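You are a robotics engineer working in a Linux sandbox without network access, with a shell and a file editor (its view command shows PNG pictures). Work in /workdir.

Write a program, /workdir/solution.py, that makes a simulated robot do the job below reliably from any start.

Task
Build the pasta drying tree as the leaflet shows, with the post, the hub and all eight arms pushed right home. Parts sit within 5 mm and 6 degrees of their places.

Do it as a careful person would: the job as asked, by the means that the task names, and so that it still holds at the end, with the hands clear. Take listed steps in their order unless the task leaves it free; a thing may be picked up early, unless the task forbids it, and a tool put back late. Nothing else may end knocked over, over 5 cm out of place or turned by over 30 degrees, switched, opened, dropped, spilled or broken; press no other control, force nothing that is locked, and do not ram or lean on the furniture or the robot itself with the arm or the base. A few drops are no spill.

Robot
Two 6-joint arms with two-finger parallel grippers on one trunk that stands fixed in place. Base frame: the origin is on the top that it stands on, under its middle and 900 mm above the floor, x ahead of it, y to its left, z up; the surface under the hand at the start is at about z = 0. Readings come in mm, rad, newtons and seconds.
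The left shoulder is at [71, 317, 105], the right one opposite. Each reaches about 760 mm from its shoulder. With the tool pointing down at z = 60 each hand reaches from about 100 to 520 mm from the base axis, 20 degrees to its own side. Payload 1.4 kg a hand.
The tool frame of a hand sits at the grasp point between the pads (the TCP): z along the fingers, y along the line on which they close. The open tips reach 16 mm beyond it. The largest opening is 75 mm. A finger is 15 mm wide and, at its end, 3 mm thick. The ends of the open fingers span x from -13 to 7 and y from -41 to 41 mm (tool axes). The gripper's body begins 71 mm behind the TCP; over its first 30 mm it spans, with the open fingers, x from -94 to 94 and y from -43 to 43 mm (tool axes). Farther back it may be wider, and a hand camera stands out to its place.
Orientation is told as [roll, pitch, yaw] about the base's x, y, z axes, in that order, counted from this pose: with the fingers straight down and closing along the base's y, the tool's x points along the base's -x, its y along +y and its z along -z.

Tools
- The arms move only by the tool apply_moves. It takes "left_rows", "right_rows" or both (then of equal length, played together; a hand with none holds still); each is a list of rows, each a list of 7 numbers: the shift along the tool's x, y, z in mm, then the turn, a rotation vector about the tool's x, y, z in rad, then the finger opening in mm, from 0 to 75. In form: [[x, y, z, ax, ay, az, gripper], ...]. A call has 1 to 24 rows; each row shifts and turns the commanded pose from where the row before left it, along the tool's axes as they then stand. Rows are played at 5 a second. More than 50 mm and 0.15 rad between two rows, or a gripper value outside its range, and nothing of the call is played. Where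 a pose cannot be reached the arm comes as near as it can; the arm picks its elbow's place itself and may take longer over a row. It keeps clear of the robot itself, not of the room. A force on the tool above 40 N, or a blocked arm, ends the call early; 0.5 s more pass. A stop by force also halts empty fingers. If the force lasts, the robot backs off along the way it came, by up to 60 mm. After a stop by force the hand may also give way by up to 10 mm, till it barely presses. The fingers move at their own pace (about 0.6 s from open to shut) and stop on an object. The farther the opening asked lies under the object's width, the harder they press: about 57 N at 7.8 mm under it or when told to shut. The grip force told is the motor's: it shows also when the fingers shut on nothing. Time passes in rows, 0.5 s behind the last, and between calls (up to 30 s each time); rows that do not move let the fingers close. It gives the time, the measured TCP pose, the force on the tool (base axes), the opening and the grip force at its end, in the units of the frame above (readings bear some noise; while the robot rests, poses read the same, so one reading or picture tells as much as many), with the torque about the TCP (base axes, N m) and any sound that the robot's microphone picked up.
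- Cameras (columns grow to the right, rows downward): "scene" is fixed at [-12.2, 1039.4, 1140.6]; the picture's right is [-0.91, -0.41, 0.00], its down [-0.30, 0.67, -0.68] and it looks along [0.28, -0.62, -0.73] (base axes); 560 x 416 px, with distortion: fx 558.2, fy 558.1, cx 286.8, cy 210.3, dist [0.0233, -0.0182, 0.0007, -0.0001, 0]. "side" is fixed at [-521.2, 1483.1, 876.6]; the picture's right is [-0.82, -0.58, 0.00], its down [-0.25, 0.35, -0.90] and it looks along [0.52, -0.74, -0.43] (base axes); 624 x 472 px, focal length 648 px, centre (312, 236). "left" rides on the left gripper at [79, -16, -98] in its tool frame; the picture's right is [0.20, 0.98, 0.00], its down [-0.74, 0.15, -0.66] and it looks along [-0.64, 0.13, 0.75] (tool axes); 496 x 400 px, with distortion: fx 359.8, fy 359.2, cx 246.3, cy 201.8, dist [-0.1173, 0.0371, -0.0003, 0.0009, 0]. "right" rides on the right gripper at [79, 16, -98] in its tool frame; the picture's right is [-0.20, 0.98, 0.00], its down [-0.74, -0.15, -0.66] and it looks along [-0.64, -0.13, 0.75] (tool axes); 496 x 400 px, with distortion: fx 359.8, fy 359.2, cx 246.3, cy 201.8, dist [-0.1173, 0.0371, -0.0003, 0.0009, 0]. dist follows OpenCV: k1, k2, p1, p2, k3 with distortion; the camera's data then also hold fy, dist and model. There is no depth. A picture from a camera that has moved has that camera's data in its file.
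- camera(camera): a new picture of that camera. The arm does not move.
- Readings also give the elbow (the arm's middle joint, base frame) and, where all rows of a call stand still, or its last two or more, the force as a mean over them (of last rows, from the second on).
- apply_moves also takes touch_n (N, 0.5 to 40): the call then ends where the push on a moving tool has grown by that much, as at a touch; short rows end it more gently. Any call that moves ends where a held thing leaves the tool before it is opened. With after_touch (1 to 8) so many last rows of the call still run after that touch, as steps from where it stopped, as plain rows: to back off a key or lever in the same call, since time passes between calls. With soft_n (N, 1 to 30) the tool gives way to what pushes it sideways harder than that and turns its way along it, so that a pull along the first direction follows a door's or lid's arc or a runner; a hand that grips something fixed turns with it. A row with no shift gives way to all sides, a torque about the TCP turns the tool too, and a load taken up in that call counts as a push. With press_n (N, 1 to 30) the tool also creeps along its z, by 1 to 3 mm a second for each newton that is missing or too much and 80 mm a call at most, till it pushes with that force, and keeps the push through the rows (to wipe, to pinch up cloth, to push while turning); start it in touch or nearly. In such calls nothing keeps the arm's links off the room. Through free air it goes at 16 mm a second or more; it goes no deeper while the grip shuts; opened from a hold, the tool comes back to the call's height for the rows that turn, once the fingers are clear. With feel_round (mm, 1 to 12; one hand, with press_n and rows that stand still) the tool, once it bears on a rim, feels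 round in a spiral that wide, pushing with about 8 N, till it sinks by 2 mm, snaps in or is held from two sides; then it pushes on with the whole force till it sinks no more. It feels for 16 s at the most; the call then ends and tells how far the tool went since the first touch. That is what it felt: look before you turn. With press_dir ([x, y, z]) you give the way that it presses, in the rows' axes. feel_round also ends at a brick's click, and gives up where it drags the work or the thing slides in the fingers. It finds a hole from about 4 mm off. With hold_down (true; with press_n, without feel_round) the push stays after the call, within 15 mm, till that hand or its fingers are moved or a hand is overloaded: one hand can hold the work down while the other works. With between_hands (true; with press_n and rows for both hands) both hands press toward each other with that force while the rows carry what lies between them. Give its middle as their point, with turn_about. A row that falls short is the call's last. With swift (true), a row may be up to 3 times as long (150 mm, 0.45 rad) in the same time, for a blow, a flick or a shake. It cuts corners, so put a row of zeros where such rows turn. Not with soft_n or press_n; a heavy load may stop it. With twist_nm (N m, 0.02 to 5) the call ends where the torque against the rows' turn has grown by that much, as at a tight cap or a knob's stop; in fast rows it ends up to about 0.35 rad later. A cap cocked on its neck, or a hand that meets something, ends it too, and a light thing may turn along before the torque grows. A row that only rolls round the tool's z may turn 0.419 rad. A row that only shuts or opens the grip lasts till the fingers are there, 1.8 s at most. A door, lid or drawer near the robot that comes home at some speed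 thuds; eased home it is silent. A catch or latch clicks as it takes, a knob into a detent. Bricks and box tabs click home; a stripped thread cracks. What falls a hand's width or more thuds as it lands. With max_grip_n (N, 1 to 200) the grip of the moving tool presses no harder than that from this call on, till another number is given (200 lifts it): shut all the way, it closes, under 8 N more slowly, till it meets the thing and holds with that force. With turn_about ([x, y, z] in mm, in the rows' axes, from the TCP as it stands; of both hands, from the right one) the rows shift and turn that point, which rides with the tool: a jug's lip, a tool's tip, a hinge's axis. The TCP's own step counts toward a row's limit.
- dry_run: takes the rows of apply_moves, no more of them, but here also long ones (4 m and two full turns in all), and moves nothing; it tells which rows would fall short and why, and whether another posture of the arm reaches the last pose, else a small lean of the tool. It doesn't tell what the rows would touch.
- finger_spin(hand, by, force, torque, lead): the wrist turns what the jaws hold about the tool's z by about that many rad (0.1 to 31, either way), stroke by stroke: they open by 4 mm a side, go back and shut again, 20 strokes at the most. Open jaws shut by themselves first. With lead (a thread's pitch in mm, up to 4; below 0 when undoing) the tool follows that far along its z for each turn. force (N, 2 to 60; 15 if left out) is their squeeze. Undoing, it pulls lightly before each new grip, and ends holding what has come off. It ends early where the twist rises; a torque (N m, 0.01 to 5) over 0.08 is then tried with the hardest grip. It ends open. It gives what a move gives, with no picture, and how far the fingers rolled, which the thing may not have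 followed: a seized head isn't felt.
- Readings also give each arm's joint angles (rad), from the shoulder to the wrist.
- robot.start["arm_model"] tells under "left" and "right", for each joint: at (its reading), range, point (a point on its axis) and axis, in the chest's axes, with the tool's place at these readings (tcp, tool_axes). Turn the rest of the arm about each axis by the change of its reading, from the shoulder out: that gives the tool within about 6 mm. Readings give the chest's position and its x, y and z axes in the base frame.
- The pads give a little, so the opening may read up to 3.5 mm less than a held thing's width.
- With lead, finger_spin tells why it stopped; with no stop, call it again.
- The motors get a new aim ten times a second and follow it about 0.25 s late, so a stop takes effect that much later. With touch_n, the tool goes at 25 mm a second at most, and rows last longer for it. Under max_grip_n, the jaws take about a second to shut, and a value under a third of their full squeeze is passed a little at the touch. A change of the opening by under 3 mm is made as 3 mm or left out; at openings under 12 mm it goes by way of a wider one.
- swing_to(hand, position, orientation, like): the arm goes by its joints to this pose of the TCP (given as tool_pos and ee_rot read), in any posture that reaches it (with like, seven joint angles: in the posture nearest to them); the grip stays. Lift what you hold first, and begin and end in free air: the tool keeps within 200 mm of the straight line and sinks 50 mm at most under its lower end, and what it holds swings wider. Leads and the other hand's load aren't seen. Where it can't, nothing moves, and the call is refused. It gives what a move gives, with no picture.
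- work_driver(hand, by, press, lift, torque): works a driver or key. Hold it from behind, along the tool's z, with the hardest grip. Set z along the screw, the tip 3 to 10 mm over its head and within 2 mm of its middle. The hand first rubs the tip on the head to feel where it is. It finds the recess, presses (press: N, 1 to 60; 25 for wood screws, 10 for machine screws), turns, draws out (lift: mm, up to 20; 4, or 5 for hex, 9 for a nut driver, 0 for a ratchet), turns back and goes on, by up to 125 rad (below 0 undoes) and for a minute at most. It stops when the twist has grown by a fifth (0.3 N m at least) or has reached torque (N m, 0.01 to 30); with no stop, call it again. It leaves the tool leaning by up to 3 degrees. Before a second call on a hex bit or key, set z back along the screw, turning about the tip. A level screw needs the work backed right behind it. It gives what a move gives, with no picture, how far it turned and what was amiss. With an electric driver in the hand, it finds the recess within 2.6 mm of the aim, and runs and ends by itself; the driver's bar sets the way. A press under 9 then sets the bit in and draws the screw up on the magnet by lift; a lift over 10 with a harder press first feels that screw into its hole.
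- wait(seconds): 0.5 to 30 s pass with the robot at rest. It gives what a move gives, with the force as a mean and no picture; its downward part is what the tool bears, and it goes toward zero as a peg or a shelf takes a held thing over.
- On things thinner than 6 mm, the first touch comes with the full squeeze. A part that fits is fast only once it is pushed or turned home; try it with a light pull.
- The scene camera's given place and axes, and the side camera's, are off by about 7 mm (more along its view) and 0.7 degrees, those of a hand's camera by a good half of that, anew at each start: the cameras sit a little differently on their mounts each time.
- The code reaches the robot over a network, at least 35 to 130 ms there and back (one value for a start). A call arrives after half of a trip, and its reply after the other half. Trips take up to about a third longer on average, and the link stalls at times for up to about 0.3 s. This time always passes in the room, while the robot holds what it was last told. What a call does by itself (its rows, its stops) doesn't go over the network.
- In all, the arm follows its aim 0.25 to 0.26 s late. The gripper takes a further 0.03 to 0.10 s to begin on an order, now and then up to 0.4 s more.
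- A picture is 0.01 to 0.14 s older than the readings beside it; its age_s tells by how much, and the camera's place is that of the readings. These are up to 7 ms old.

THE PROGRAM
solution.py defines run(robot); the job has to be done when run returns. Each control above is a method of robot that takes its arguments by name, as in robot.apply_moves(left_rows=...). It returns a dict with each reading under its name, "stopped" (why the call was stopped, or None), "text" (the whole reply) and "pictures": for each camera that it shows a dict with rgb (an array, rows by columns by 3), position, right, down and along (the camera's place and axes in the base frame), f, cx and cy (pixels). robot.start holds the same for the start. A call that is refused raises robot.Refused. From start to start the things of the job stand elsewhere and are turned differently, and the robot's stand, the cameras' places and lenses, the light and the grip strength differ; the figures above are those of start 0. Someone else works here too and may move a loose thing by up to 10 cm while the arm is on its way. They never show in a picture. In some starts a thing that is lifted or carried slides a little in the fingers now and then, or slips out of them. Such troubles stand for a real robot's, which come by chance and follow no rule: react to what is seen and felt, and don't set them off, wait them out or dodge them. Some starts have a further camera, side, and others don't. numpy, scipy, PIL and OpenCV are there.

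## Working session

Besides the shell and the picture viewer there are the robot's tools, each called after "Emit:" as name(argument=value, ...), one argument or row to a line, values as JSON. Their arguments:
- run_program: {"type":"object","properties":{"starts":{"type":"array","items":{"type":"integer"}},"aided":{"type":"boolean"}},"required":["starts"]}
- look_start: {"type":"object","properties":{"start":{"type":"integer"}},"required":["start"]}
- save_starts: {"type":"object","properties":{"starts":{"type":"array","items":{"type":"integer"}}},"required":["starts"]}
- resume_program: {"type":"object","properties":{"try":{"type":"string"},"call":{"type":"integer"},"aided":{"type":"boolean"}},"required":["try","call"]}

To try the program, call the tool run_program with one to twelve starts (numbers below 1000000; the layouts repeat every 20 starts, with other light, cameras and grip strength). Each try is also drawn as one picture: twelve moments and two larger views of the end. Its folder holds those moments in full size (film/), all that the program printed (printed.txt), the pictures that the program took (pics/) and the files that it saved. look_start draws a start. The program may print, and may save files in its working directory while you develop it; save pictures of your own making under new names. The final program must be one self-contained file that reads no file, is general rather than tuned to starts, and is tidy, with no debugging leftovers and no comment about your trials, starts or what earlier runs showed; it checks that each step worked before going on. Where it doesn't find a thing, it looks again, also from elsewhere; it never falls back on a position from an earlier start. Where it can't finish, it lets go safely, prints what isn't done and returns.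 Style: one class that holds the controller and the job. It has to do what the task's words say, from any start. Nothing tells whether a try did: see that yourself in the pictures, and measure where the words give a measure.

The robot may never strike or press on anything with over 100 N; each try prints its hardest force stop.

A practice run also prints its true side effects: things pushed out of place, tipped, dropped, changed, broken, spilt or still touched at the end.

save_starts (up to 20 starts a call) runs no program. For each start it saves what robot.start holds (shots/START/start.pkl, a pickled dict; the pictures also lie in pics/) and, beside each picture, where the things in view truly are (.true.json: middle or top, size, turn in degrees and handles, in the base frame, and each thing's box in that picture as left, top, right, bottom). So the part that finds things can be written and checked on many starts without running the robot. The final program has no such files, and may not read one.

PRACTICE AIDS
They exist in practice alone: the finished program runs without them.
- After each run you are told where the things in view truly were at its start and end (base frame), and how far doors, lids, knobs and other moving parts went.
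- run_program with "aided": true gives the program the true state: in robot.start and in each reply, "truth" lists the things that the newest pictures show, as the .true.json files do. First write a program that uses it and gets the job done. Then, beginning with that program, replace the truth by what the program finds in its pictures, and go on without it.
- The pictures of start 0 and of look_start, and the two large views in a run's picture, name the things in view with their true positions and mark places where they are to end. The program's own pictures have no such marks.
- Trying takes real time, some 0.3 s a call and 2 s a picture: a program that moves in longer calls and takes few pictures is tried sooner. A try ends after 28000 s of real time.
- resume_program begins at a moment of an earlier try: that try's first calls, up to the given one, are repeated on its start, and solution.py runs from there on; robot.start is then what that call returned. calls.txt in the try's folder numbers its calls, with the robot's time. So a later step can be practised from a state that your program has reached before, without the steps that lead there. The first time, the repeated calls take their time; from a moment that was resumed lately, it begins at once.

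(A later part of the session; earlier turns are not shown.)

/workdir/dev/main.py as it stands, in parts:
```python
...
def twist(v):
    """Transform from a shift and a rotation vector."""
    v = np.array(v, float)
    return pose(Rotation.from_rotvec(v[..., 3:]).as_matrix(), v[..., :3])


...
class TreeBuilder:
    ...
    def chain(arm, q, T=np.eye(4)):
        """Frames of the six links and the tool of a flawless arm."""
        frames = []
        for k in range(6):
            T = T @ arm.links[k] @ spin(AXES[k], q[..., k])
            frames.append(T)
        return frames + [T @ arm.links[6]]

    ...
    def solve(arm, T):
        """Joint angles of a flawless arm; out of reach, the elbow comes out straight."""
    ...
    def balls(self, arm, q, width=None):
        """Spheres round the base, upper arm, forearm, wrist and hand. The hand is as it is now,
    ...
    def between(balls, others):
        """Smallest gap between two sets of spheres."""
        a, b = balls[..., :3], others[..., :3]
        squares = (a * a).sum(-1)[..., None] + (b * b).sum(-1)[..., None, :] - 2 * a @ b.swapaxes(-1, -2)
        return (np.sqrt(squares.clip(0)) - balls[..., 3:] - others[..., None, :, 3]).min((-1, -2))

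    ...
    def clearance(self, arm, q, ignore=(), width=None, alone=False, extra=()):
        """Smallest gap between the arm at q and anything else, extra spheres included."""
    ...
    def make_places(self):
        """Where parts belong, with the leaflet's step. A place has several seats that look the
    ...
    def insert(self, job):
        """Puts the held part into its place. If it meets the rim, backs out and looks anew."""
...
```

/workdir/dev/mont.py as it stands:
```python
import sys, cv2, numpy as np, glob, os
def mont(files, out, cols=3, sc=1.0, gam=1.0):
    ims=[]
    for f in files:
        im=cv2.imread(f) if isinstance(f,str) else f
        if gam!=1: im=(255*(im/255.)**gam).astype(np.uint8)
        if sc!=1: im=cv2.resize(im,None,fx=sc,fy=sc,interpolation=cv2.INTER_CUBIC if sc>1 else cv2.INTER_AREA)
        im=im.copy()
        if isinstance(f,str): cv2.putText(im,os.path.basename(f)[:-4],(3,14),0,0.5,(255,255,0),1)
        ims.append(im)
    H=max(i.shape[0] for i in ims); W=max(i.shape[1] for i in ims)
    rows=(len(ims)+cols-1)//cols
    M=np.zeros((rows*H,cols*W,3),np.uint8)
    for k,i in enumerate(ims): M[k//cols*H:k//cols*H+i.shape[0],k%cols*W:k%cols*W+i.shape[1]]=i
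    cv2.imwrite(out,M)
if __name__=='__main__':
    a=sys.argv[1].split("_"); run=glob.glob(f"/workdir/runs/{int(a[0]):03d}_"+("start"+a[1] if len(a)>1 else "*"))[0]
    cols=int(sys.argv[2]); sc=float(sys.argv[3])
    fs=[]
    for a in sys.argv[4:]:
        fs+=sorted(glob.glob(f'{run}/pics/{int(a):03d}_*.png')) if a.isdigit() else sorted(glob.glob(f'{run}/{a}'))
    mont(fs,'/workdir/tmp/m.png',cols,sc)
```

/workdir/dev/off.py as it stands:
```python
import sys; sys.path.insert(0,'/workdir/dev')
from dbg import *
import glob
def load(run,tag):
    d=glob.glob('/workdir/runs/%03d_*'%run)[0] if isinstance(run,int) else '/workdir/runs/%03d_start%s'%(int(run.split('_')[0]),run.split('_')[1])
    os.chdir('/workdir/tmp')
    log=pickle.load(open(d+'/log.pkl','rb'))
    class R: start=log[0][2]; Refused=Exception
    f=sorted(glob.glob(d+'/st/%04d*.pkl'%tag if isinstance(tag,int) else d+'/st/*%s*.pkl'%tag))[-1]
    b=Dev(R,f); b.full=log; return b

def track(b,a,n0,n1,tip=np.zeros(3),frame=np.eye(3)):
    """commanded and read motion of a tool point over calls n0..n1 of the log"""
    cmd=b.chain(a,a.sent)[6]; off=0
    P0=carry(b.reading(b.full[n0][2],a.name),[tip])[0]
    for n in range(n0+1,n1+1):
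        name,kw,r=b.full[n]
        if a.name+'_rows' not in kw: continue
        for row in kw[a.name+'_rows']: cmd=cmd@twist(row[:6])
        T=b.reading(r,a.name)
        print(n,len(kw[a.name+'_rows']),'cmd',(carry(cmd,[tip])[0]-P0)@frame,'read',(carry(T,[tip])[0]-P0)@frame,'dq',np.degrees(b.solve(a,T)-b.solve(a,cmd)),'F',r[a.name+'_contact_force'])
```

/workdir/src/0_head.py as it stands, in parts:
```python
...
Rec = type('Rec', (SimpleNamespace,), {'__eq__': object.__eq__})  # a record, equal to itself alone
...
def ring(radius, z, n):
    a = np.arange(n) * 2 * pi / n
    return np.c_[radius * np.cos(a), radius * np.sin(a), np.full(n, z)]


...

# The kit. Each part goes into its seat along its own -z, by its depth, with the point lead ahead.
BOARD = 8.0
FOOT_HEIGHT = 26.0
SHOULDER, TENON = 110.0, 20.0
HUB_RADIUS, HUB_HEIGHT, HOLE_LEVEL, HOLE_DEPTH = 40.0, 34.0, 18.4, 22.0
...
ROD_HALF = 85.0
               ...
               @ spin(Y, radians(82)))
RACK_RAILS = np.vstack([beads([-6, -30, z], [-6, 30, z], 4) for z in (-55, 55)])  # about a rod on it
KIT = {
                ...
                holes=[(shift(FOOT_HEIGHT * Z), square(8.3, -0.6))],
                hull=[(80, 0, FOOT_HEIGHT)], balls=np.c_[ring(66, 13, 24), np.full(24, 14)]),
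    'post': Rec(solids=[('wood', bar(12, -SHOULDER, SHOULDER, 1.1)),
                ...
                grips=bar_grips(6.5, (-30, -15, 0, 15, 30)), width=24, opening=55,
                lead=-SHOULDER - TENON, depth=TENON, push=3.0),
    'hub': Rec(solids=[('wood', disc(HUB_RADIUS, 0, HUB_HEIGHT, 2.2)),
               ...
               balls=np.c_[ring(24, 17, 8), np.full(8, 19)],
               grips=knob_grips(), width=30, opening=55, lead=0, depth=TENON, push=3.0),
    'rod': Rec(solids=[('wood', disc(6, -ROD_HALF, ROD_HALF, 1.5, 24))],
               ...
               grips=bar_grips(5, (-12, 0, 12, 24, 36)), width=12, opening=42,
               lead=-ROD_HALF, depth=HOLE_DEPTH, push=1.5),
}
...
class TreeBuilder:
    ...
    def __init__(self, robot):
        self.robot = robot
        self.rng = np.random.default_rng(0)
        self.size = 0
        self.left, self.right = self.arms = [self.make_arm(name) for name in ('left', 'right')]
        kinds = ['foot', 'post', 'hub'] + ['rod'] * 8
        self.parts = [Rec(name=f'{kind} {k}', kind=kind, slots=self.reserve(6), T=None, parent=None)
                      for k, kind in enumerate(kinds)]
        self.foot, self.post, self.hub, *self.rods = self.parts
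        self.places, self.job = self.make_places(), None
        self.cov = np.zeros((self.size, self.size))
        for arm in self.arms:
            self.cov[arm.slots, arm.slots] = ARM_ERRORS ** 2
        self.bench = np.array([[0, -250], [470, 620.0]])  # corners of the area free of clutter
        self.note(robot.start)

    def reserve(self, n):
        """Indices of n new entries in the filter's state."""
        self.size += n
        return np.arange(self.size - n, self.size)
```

```bash
cd /workdir; python - <<'E'
import sys; sys.path.insert(0,'/workdir/dev')
from off import *
b=load('24_8',273); a=b.left
T=b.chain(a,a.sent)[6]
for i,row in enumerate(b.full[275][1]['left_rows']):
    T=T@twist(row[:6]); q=b.solve(a,T)
    base,upper,fore,wrist,hand=b.balls(a,q)
    print(i+1,np.degrees(q),T[:3,3],'clr %.0f'%b.clearance(a,q),'hand-base %.0f hand-upper %.0f wrist-base %.0f wrist-upper %.0f hand-fore %.0f hand-wrist %.0f'%(b.between(hand,base),b.between(hand,upper),b.between(wrist,base),b.between(wrist,upper),b.between(hand,fore),b.between(hand,wrist)))
print(np.degrees(a.limits)); print(b.full[275][2]['text'][:600])
E
```

```text
1 [ -89.43 -162.87  140.88   59.7    62.89  -59.76] [192.01 168.11 147.39] clr 26 hand-base 48 hand-upper 72 wrist-base 57 wrist-upper 68 hand-fore 4 hand-wrist -57
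2 [ -78.92 -164.25  143.02   55.1    51.12  -48.01] [196.43 170.03 129.99] clr 28 hand-base 46 hand-upper 71 wrist-base 53 wrist-upper 66 hand-fore 1 hand-wrist -57
3 [ -66.95 -165.83  145.45   49.86   37.7   -34.61] [203.82 171.23 117.24] clr 32 hand-base 42 hand-upper 68 wrist-base 48 wrist-upper 62 hand-fore -1 hand-wrist -57
4 [ -55.38 -167.35  147.8    44.8    24.74  -21.67] [214.33 172.97 111.32] clr 26 hand-base 31 hand-upper 64 wrist-base 44 wrist-upper 56 hand-fore -3 hand-wrist -57
5 [ -45.45 -168.66  149.83   40.45   13.6   -10.56] [225.88 176.13 110.63] clr 21 hand-base 26 hand-upper 61 wrist-base 41 wrist-upper 51 hand-fore -4 hand-wrist -57
6 [ -37.49 -169.46  151.2    37.35    6.17   -1.4 ] [238.27 184.5  112.45] clr 20 hand-base 25 hand-upper 59 wrist-base 37 wrist-upper 48 hand-fore -5 hand-wrist -57
7 [ -31.22 -169.5   151.68   35.85    3.89    6.41] [252.03 202.58 114.57] clr 21 hand-base 26 hand-upper 59 wrist-base 36 wrist-upper 46 hand-fore -5 hand-wrist -57
8 [ -25.09 -169.54  152.15   34.38    1.65   14.06] [263.98 221.64 117.37] clr 25 hand-base 30 hand-upper 59 wrist-base 35 wrist-upper 44 hand-fore -5 hand-wrist -57
9 [ -19.09 -169.58  152.61   32.94   -0.53   21.54] [274.02 241.46 120.83] clr 29 hand-base 37 hand-upper 58 wrist-base 34 wrist-upper 42 hand-fore -5 hand-wrist -57
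10 [ -13.21 -169.61  153.06   31.53   -2.68   28.87] [282.11 261.77 124.88] clr 27 hand-base 39 hand-upper 58 wrist-base 32 wrist-upper 41 hand-fore -5 hand-wrist -57
11 [  -7.44 -169.65  153.5    30.15   -4.78   36.06] [288.21 282.32 129.5 ] clr 26 hand-base 39 hand-upper 58 wrist-base 31 wrist-upper 39 hand-fore -5 hand-wrist -57
12 [  -1.79 -169.68  153.94   28.79   -6.84   43.11] [292.35 302.9  134.61] clr 25 hand-base 38 hand-upper 58 wrist-base 30 wrist-upper 37 hand-fore -5 hand-wrist -57
13 [   5.07 -167.81  149.98   30.84  -17.53   49.39] [292.66 302.43 155.4 ] clr 42 hand-base 54 hand-upper 70 wrist-base 47 wrist-upper 53 hand-fore -4 hand-wrist -57
14 [  12.04 -165.69  145.44   33.35  -29.34   55.5 ] [291.14 298.4  179.57] clr 32 hand-base 72 hand-upper 85 wrist-base 66 wrist-upper 70 hand-fore -2 hand-wrist -57
15 [  18.88 -163.6   140.98   35.81  -40.94   61.51] [288.05 293.82 204.73] clr 26 hand-base 90 hand-upper 100 wrist-base 85 wrist-upper 85 hand-fore -1 hand-wrist -57
16 [  18.88 -163.6   140.98   35.81  -40.94   61.51] [288.05 293.82 204.73] clr 26 hand-base 90 hand-upper 100 wrist-base 85 wrist-upper 85 hand-fore -1 hand-wrist -57
17 [  18.88 -163.6   140.98   35.81  -40.94   61.51] [288.05 293.82 204.73] clr 26 hand-base 90 hand-upper 100 wrist-base 85 wrist-upper 85 hand-fore -1 hand-wrist -57
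[[-173.   -177.99    8.    -74.26  -88.   -118.  ]
 [ 148.     28.01  161.26  101.74   88.    118.  ]]
time_s: 650.8
left_tool_pos: [218.6, 177.3, 107.2]
left_ee_rot: [-0.309, -1.147, -0.173]
left_contact_force: [-0.4, -1.0, 1.7]
left_wrist_torque: [0.03, 0.04, 0.03]
left_gripper_width: 74.9
left_finger_force: 0.1
left_joint angles: [0.873, -1.363, 0.0, 2.834, 0.525, 1.904, 0.284]
left_elbow: [-92.9, 482.1, 160.0]
left hand out of reach, approached as far as the arm can: row 5 (row 5: the arm would meet the robot's body; short by 5.0 mm and 0.052 rad)
right_tool_pos: [350.9, 36.0, 297.0]
right_ee_rot: [-0.972, -0.384, 2.244]
right_contact_force: [0.2, 0.4, 0.2]
right_wrist_torque: [0.03, -0.01,
```

```bash
cd /workdir; grep -n 'LOST' runs/024_start*/out.txt | cut -c1-200; grep -c '^look' runs/024_start*/out.txt; python dev/mont.py 24_1 4 0.5 'ov/0178.jpg' 'ov/0181.jpg' 'ov/0185.jpg' 'ov/0193.jpg' 'ov/07[0-9]*.jpg'; ls runs/024_start1/ov | tail -22 | tr '\n' ' '
```

```text
runs/024_start1/out.txt:76:look 109 r foot0:0.2 post1:0.4 hub2:0.1 rod5:0.1 rod6:0.1 LOST ['rod 3'] 3.3s
runs/024_start1/out.txt:175:look 261 r foot0:1.8 hub2:6.4 rod6:1.2 LOST ['rod 3'] 3.1s
runs/024_start1/out.txt:287:look 422 r foot0:2.1 post1:1.8 hub2:1.8 rod4:2.2 rod5:1.5 rod6:2.1 rod9:2.0 LOST ['rod 3'] 2.3s
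runs/024_start1/out.txt:251
runs/024_start8/out.txt:135
0717.jpg 0722.jpg 0726.jpg 0727.jpg 0729.jpg 0731.jpg 0733.jpg 0735.jpg 0738.jpg 0740.jpg 0741.jpg 0751.jpg 0755.jpg 0756.jpg 0758.jpg 0762.jpg 0763.jpg 0767.jpg 0771.jpg 0773.jpg 0776.jpg 0777.jpg 
```

View /workdir/tmp/m.png

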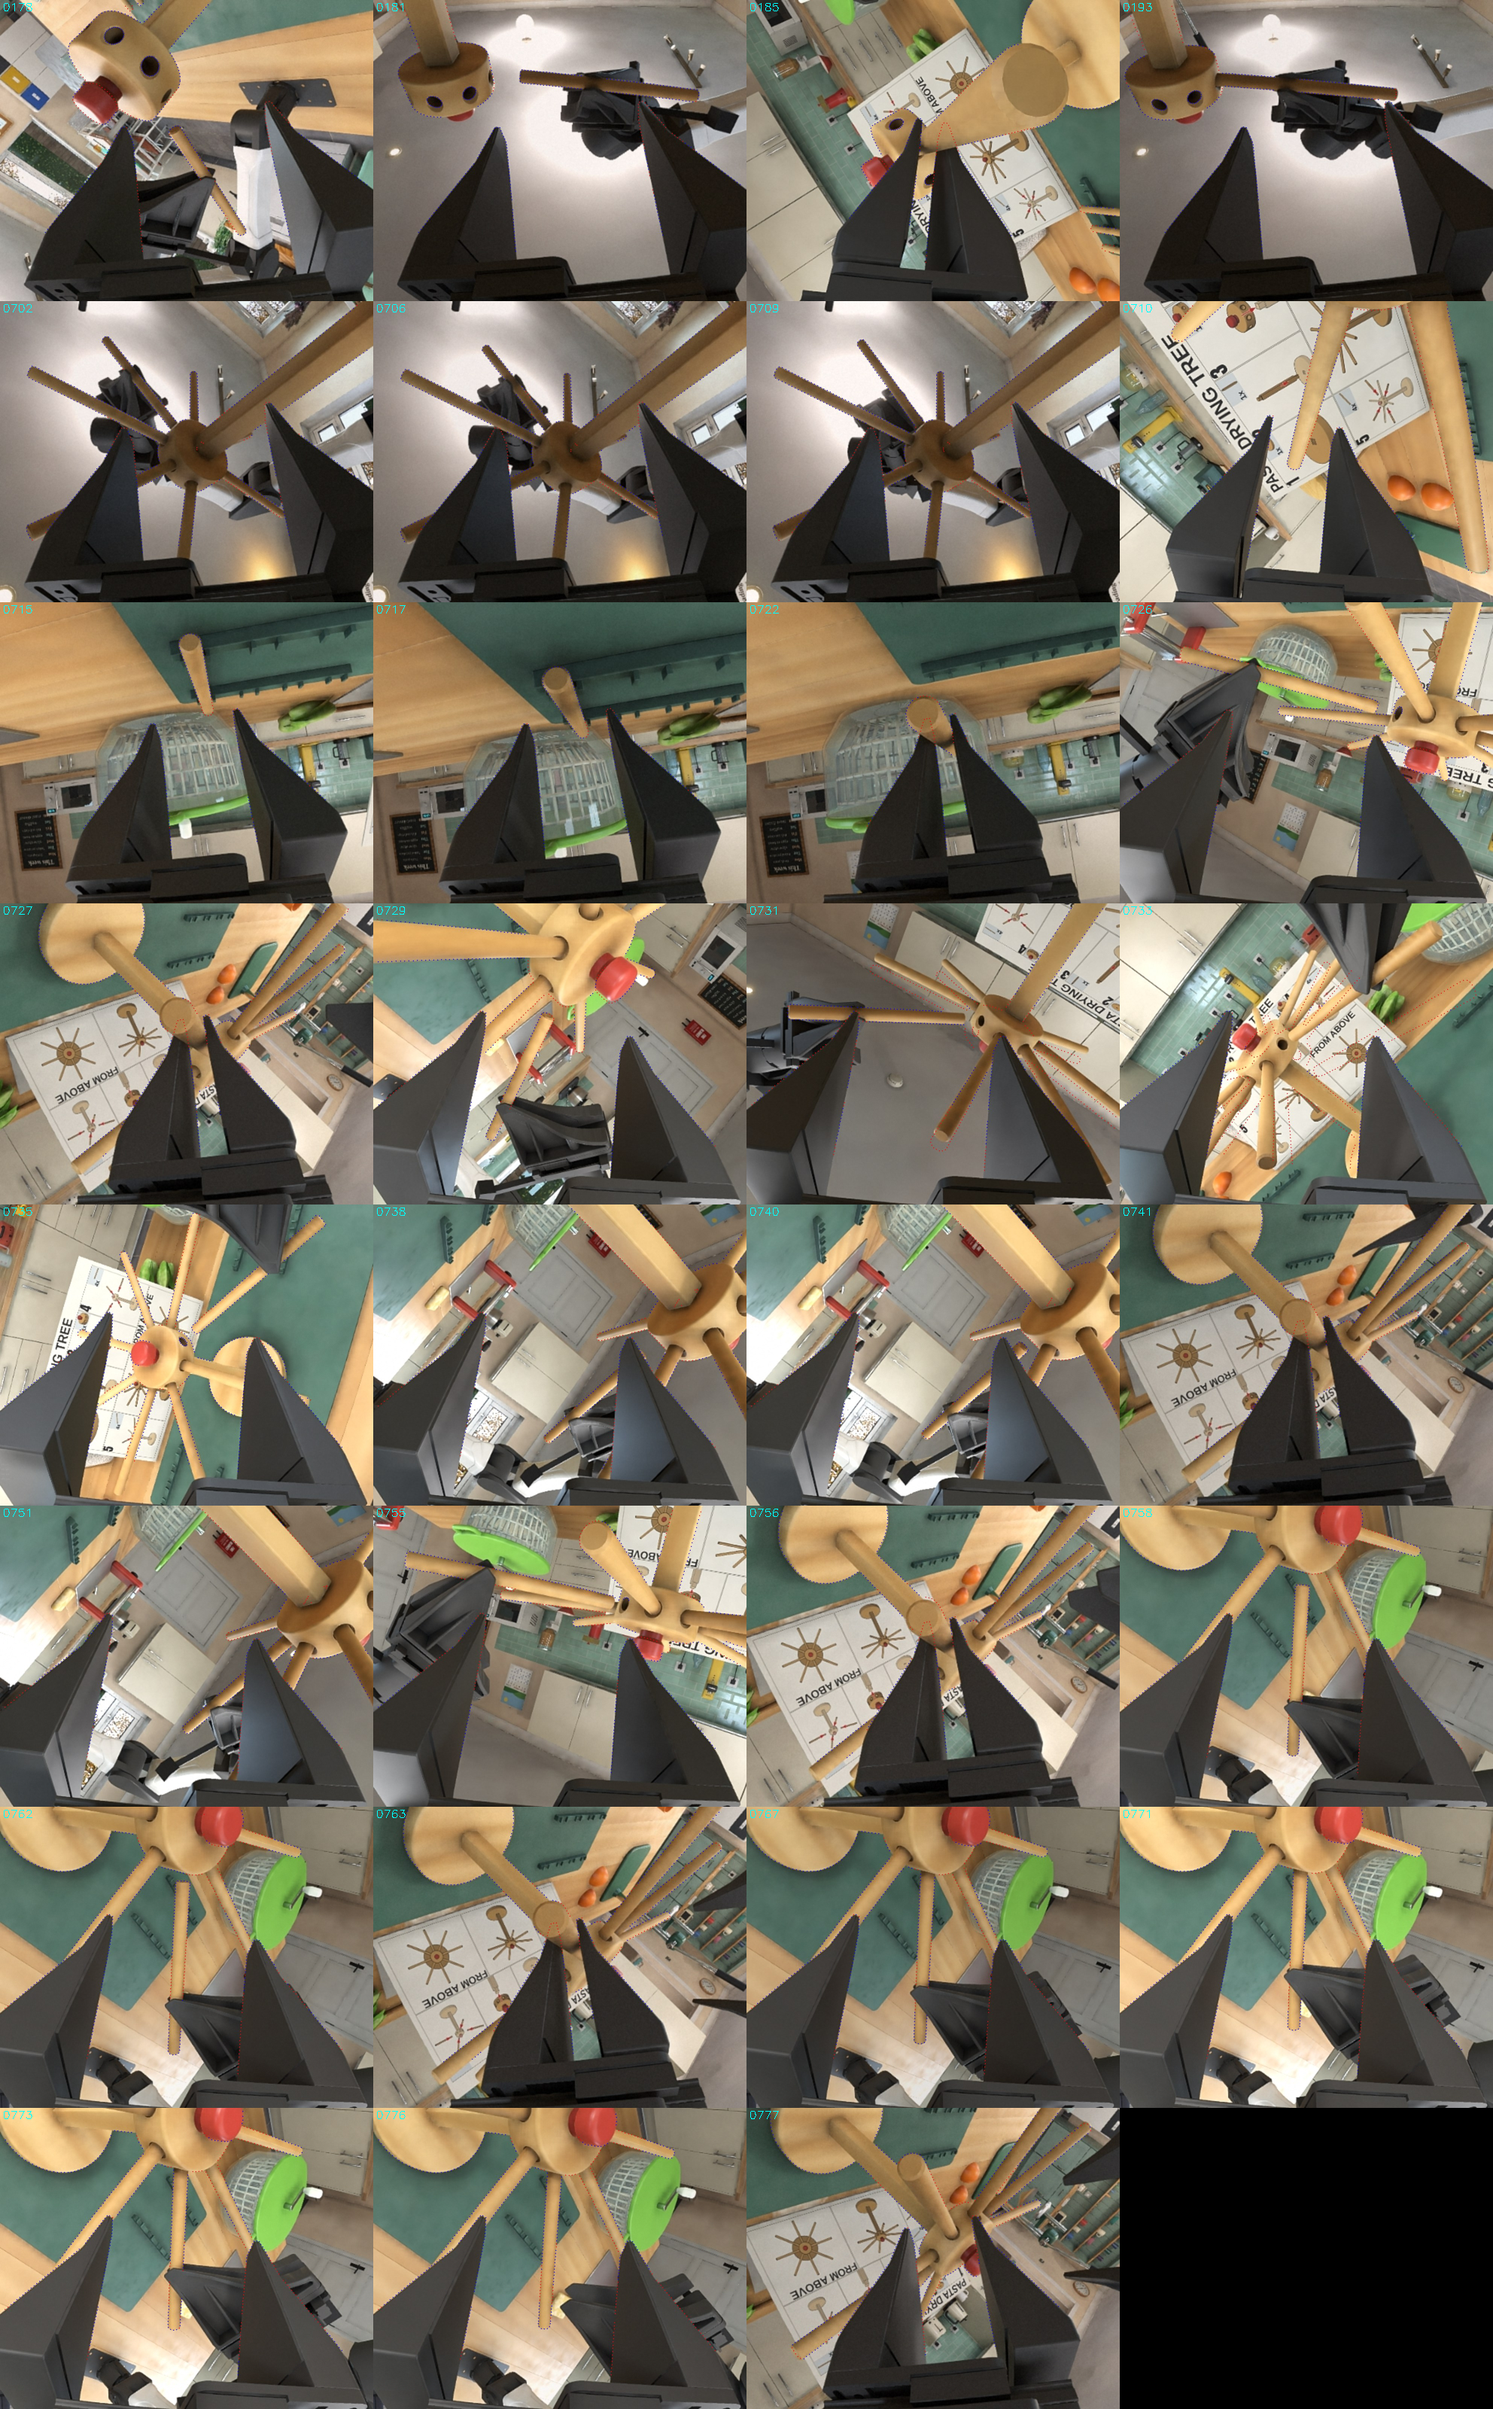

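```bash
cd /workdir; cp -r src src_old2; python - <<'E'
import re
def sub(f,a,b,n=1):
    s=open(f).read(); assert s.count(a)>=1,(f,a); open(f,'w').write(s.replace(a,b) if n==0 else s.replace(a,b,n))
h='src/0_head.py'
sub(h,"""# The kit. Each part goes into its seat along its own -z, by its depth, with the point lead ahead.
""","""# The kit. Each part goes into its seat along its own -z, by its depth, with the point lead ahead.
# It is sighted hover out of its seat, and under its push the hand and the tree yield by give.
""")
sub(h,"[-6, 30, z], 4) for z in (-55, 55)])  # about a rod on it","[-6, 30, z], 9.5) for z in (-55, 55)])  # about a rod")
sub(h,"balls=np.c_[ring(66, 13, 24), np.full(24, 14)]),","balls=np.c_[ring(66, 13, 24), np.full(24, 14)], lead=0),")
sub(h,"lead=-SHOULDER - TENON, depth=TENON, push=3.0),","lead=-SHOULDER - TENON, depth=TENON, hover=95, give=4),")
sub(h,"lead=0, depth=TENON, push=3.0),","lead=0, depth=TENON, hover=42, give=4),")
sub(h,"lead=-ROD_HALF, depth=HOLE_DEPTH, push=1.5),","lead=-ROD_HALF, depth=HOLE_DEPTH, hover=44, give=7),")
k='src/1_kin.py'
sub(k,"""        self.parts = [Rec(name=f'{kind} {k}', kind=kind, slots=self.reserve(6), T=None, parent=None)
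                      for k, kind in enumerate(kinds)]
""","""        self.parts = [Rec(kind=kind, slots=self.reserve(6), T=None, parent=None, last=None, absent=0)
                      for kind in kinds]
""") if "name=f'{kind} {k}'" in open(k).read() else sub(h,"""        self.parts = [Rec(name=f'{kind} {k}', kind=kind, slots=self.reserve(6), T=None, parent=None)
                      for k, kind in enumerate(kinds)]
        self.foot, self.post, self.hub, *self.rods = self.parts
        self.places, self.job = self.make_places(), None
""","""        self.parts = [Rec(kind=kind, slots=self.reserve(6), T=None, parent=None, last=None, absent=0)
                      for kind in kinds]
        self.foot, self.post, self.hub, *self.rods = self.parts
        self.places, self.job, self.shunned = self.make_places(), None, []
""")
E
head -3 src/1_kin.py; grep -n "class TreeBuilder" src/*.py; grep -n "self.places, self.job" src/*.py
```

```text
    # ---------------------------------------------------------------- kinematics

    def make_arm(self, name):
src/0_head.py:174:class TreeBuilder:
src/0_head.py:186:        self.places, self.job, self.shunned = self.make_places(), None, []
```

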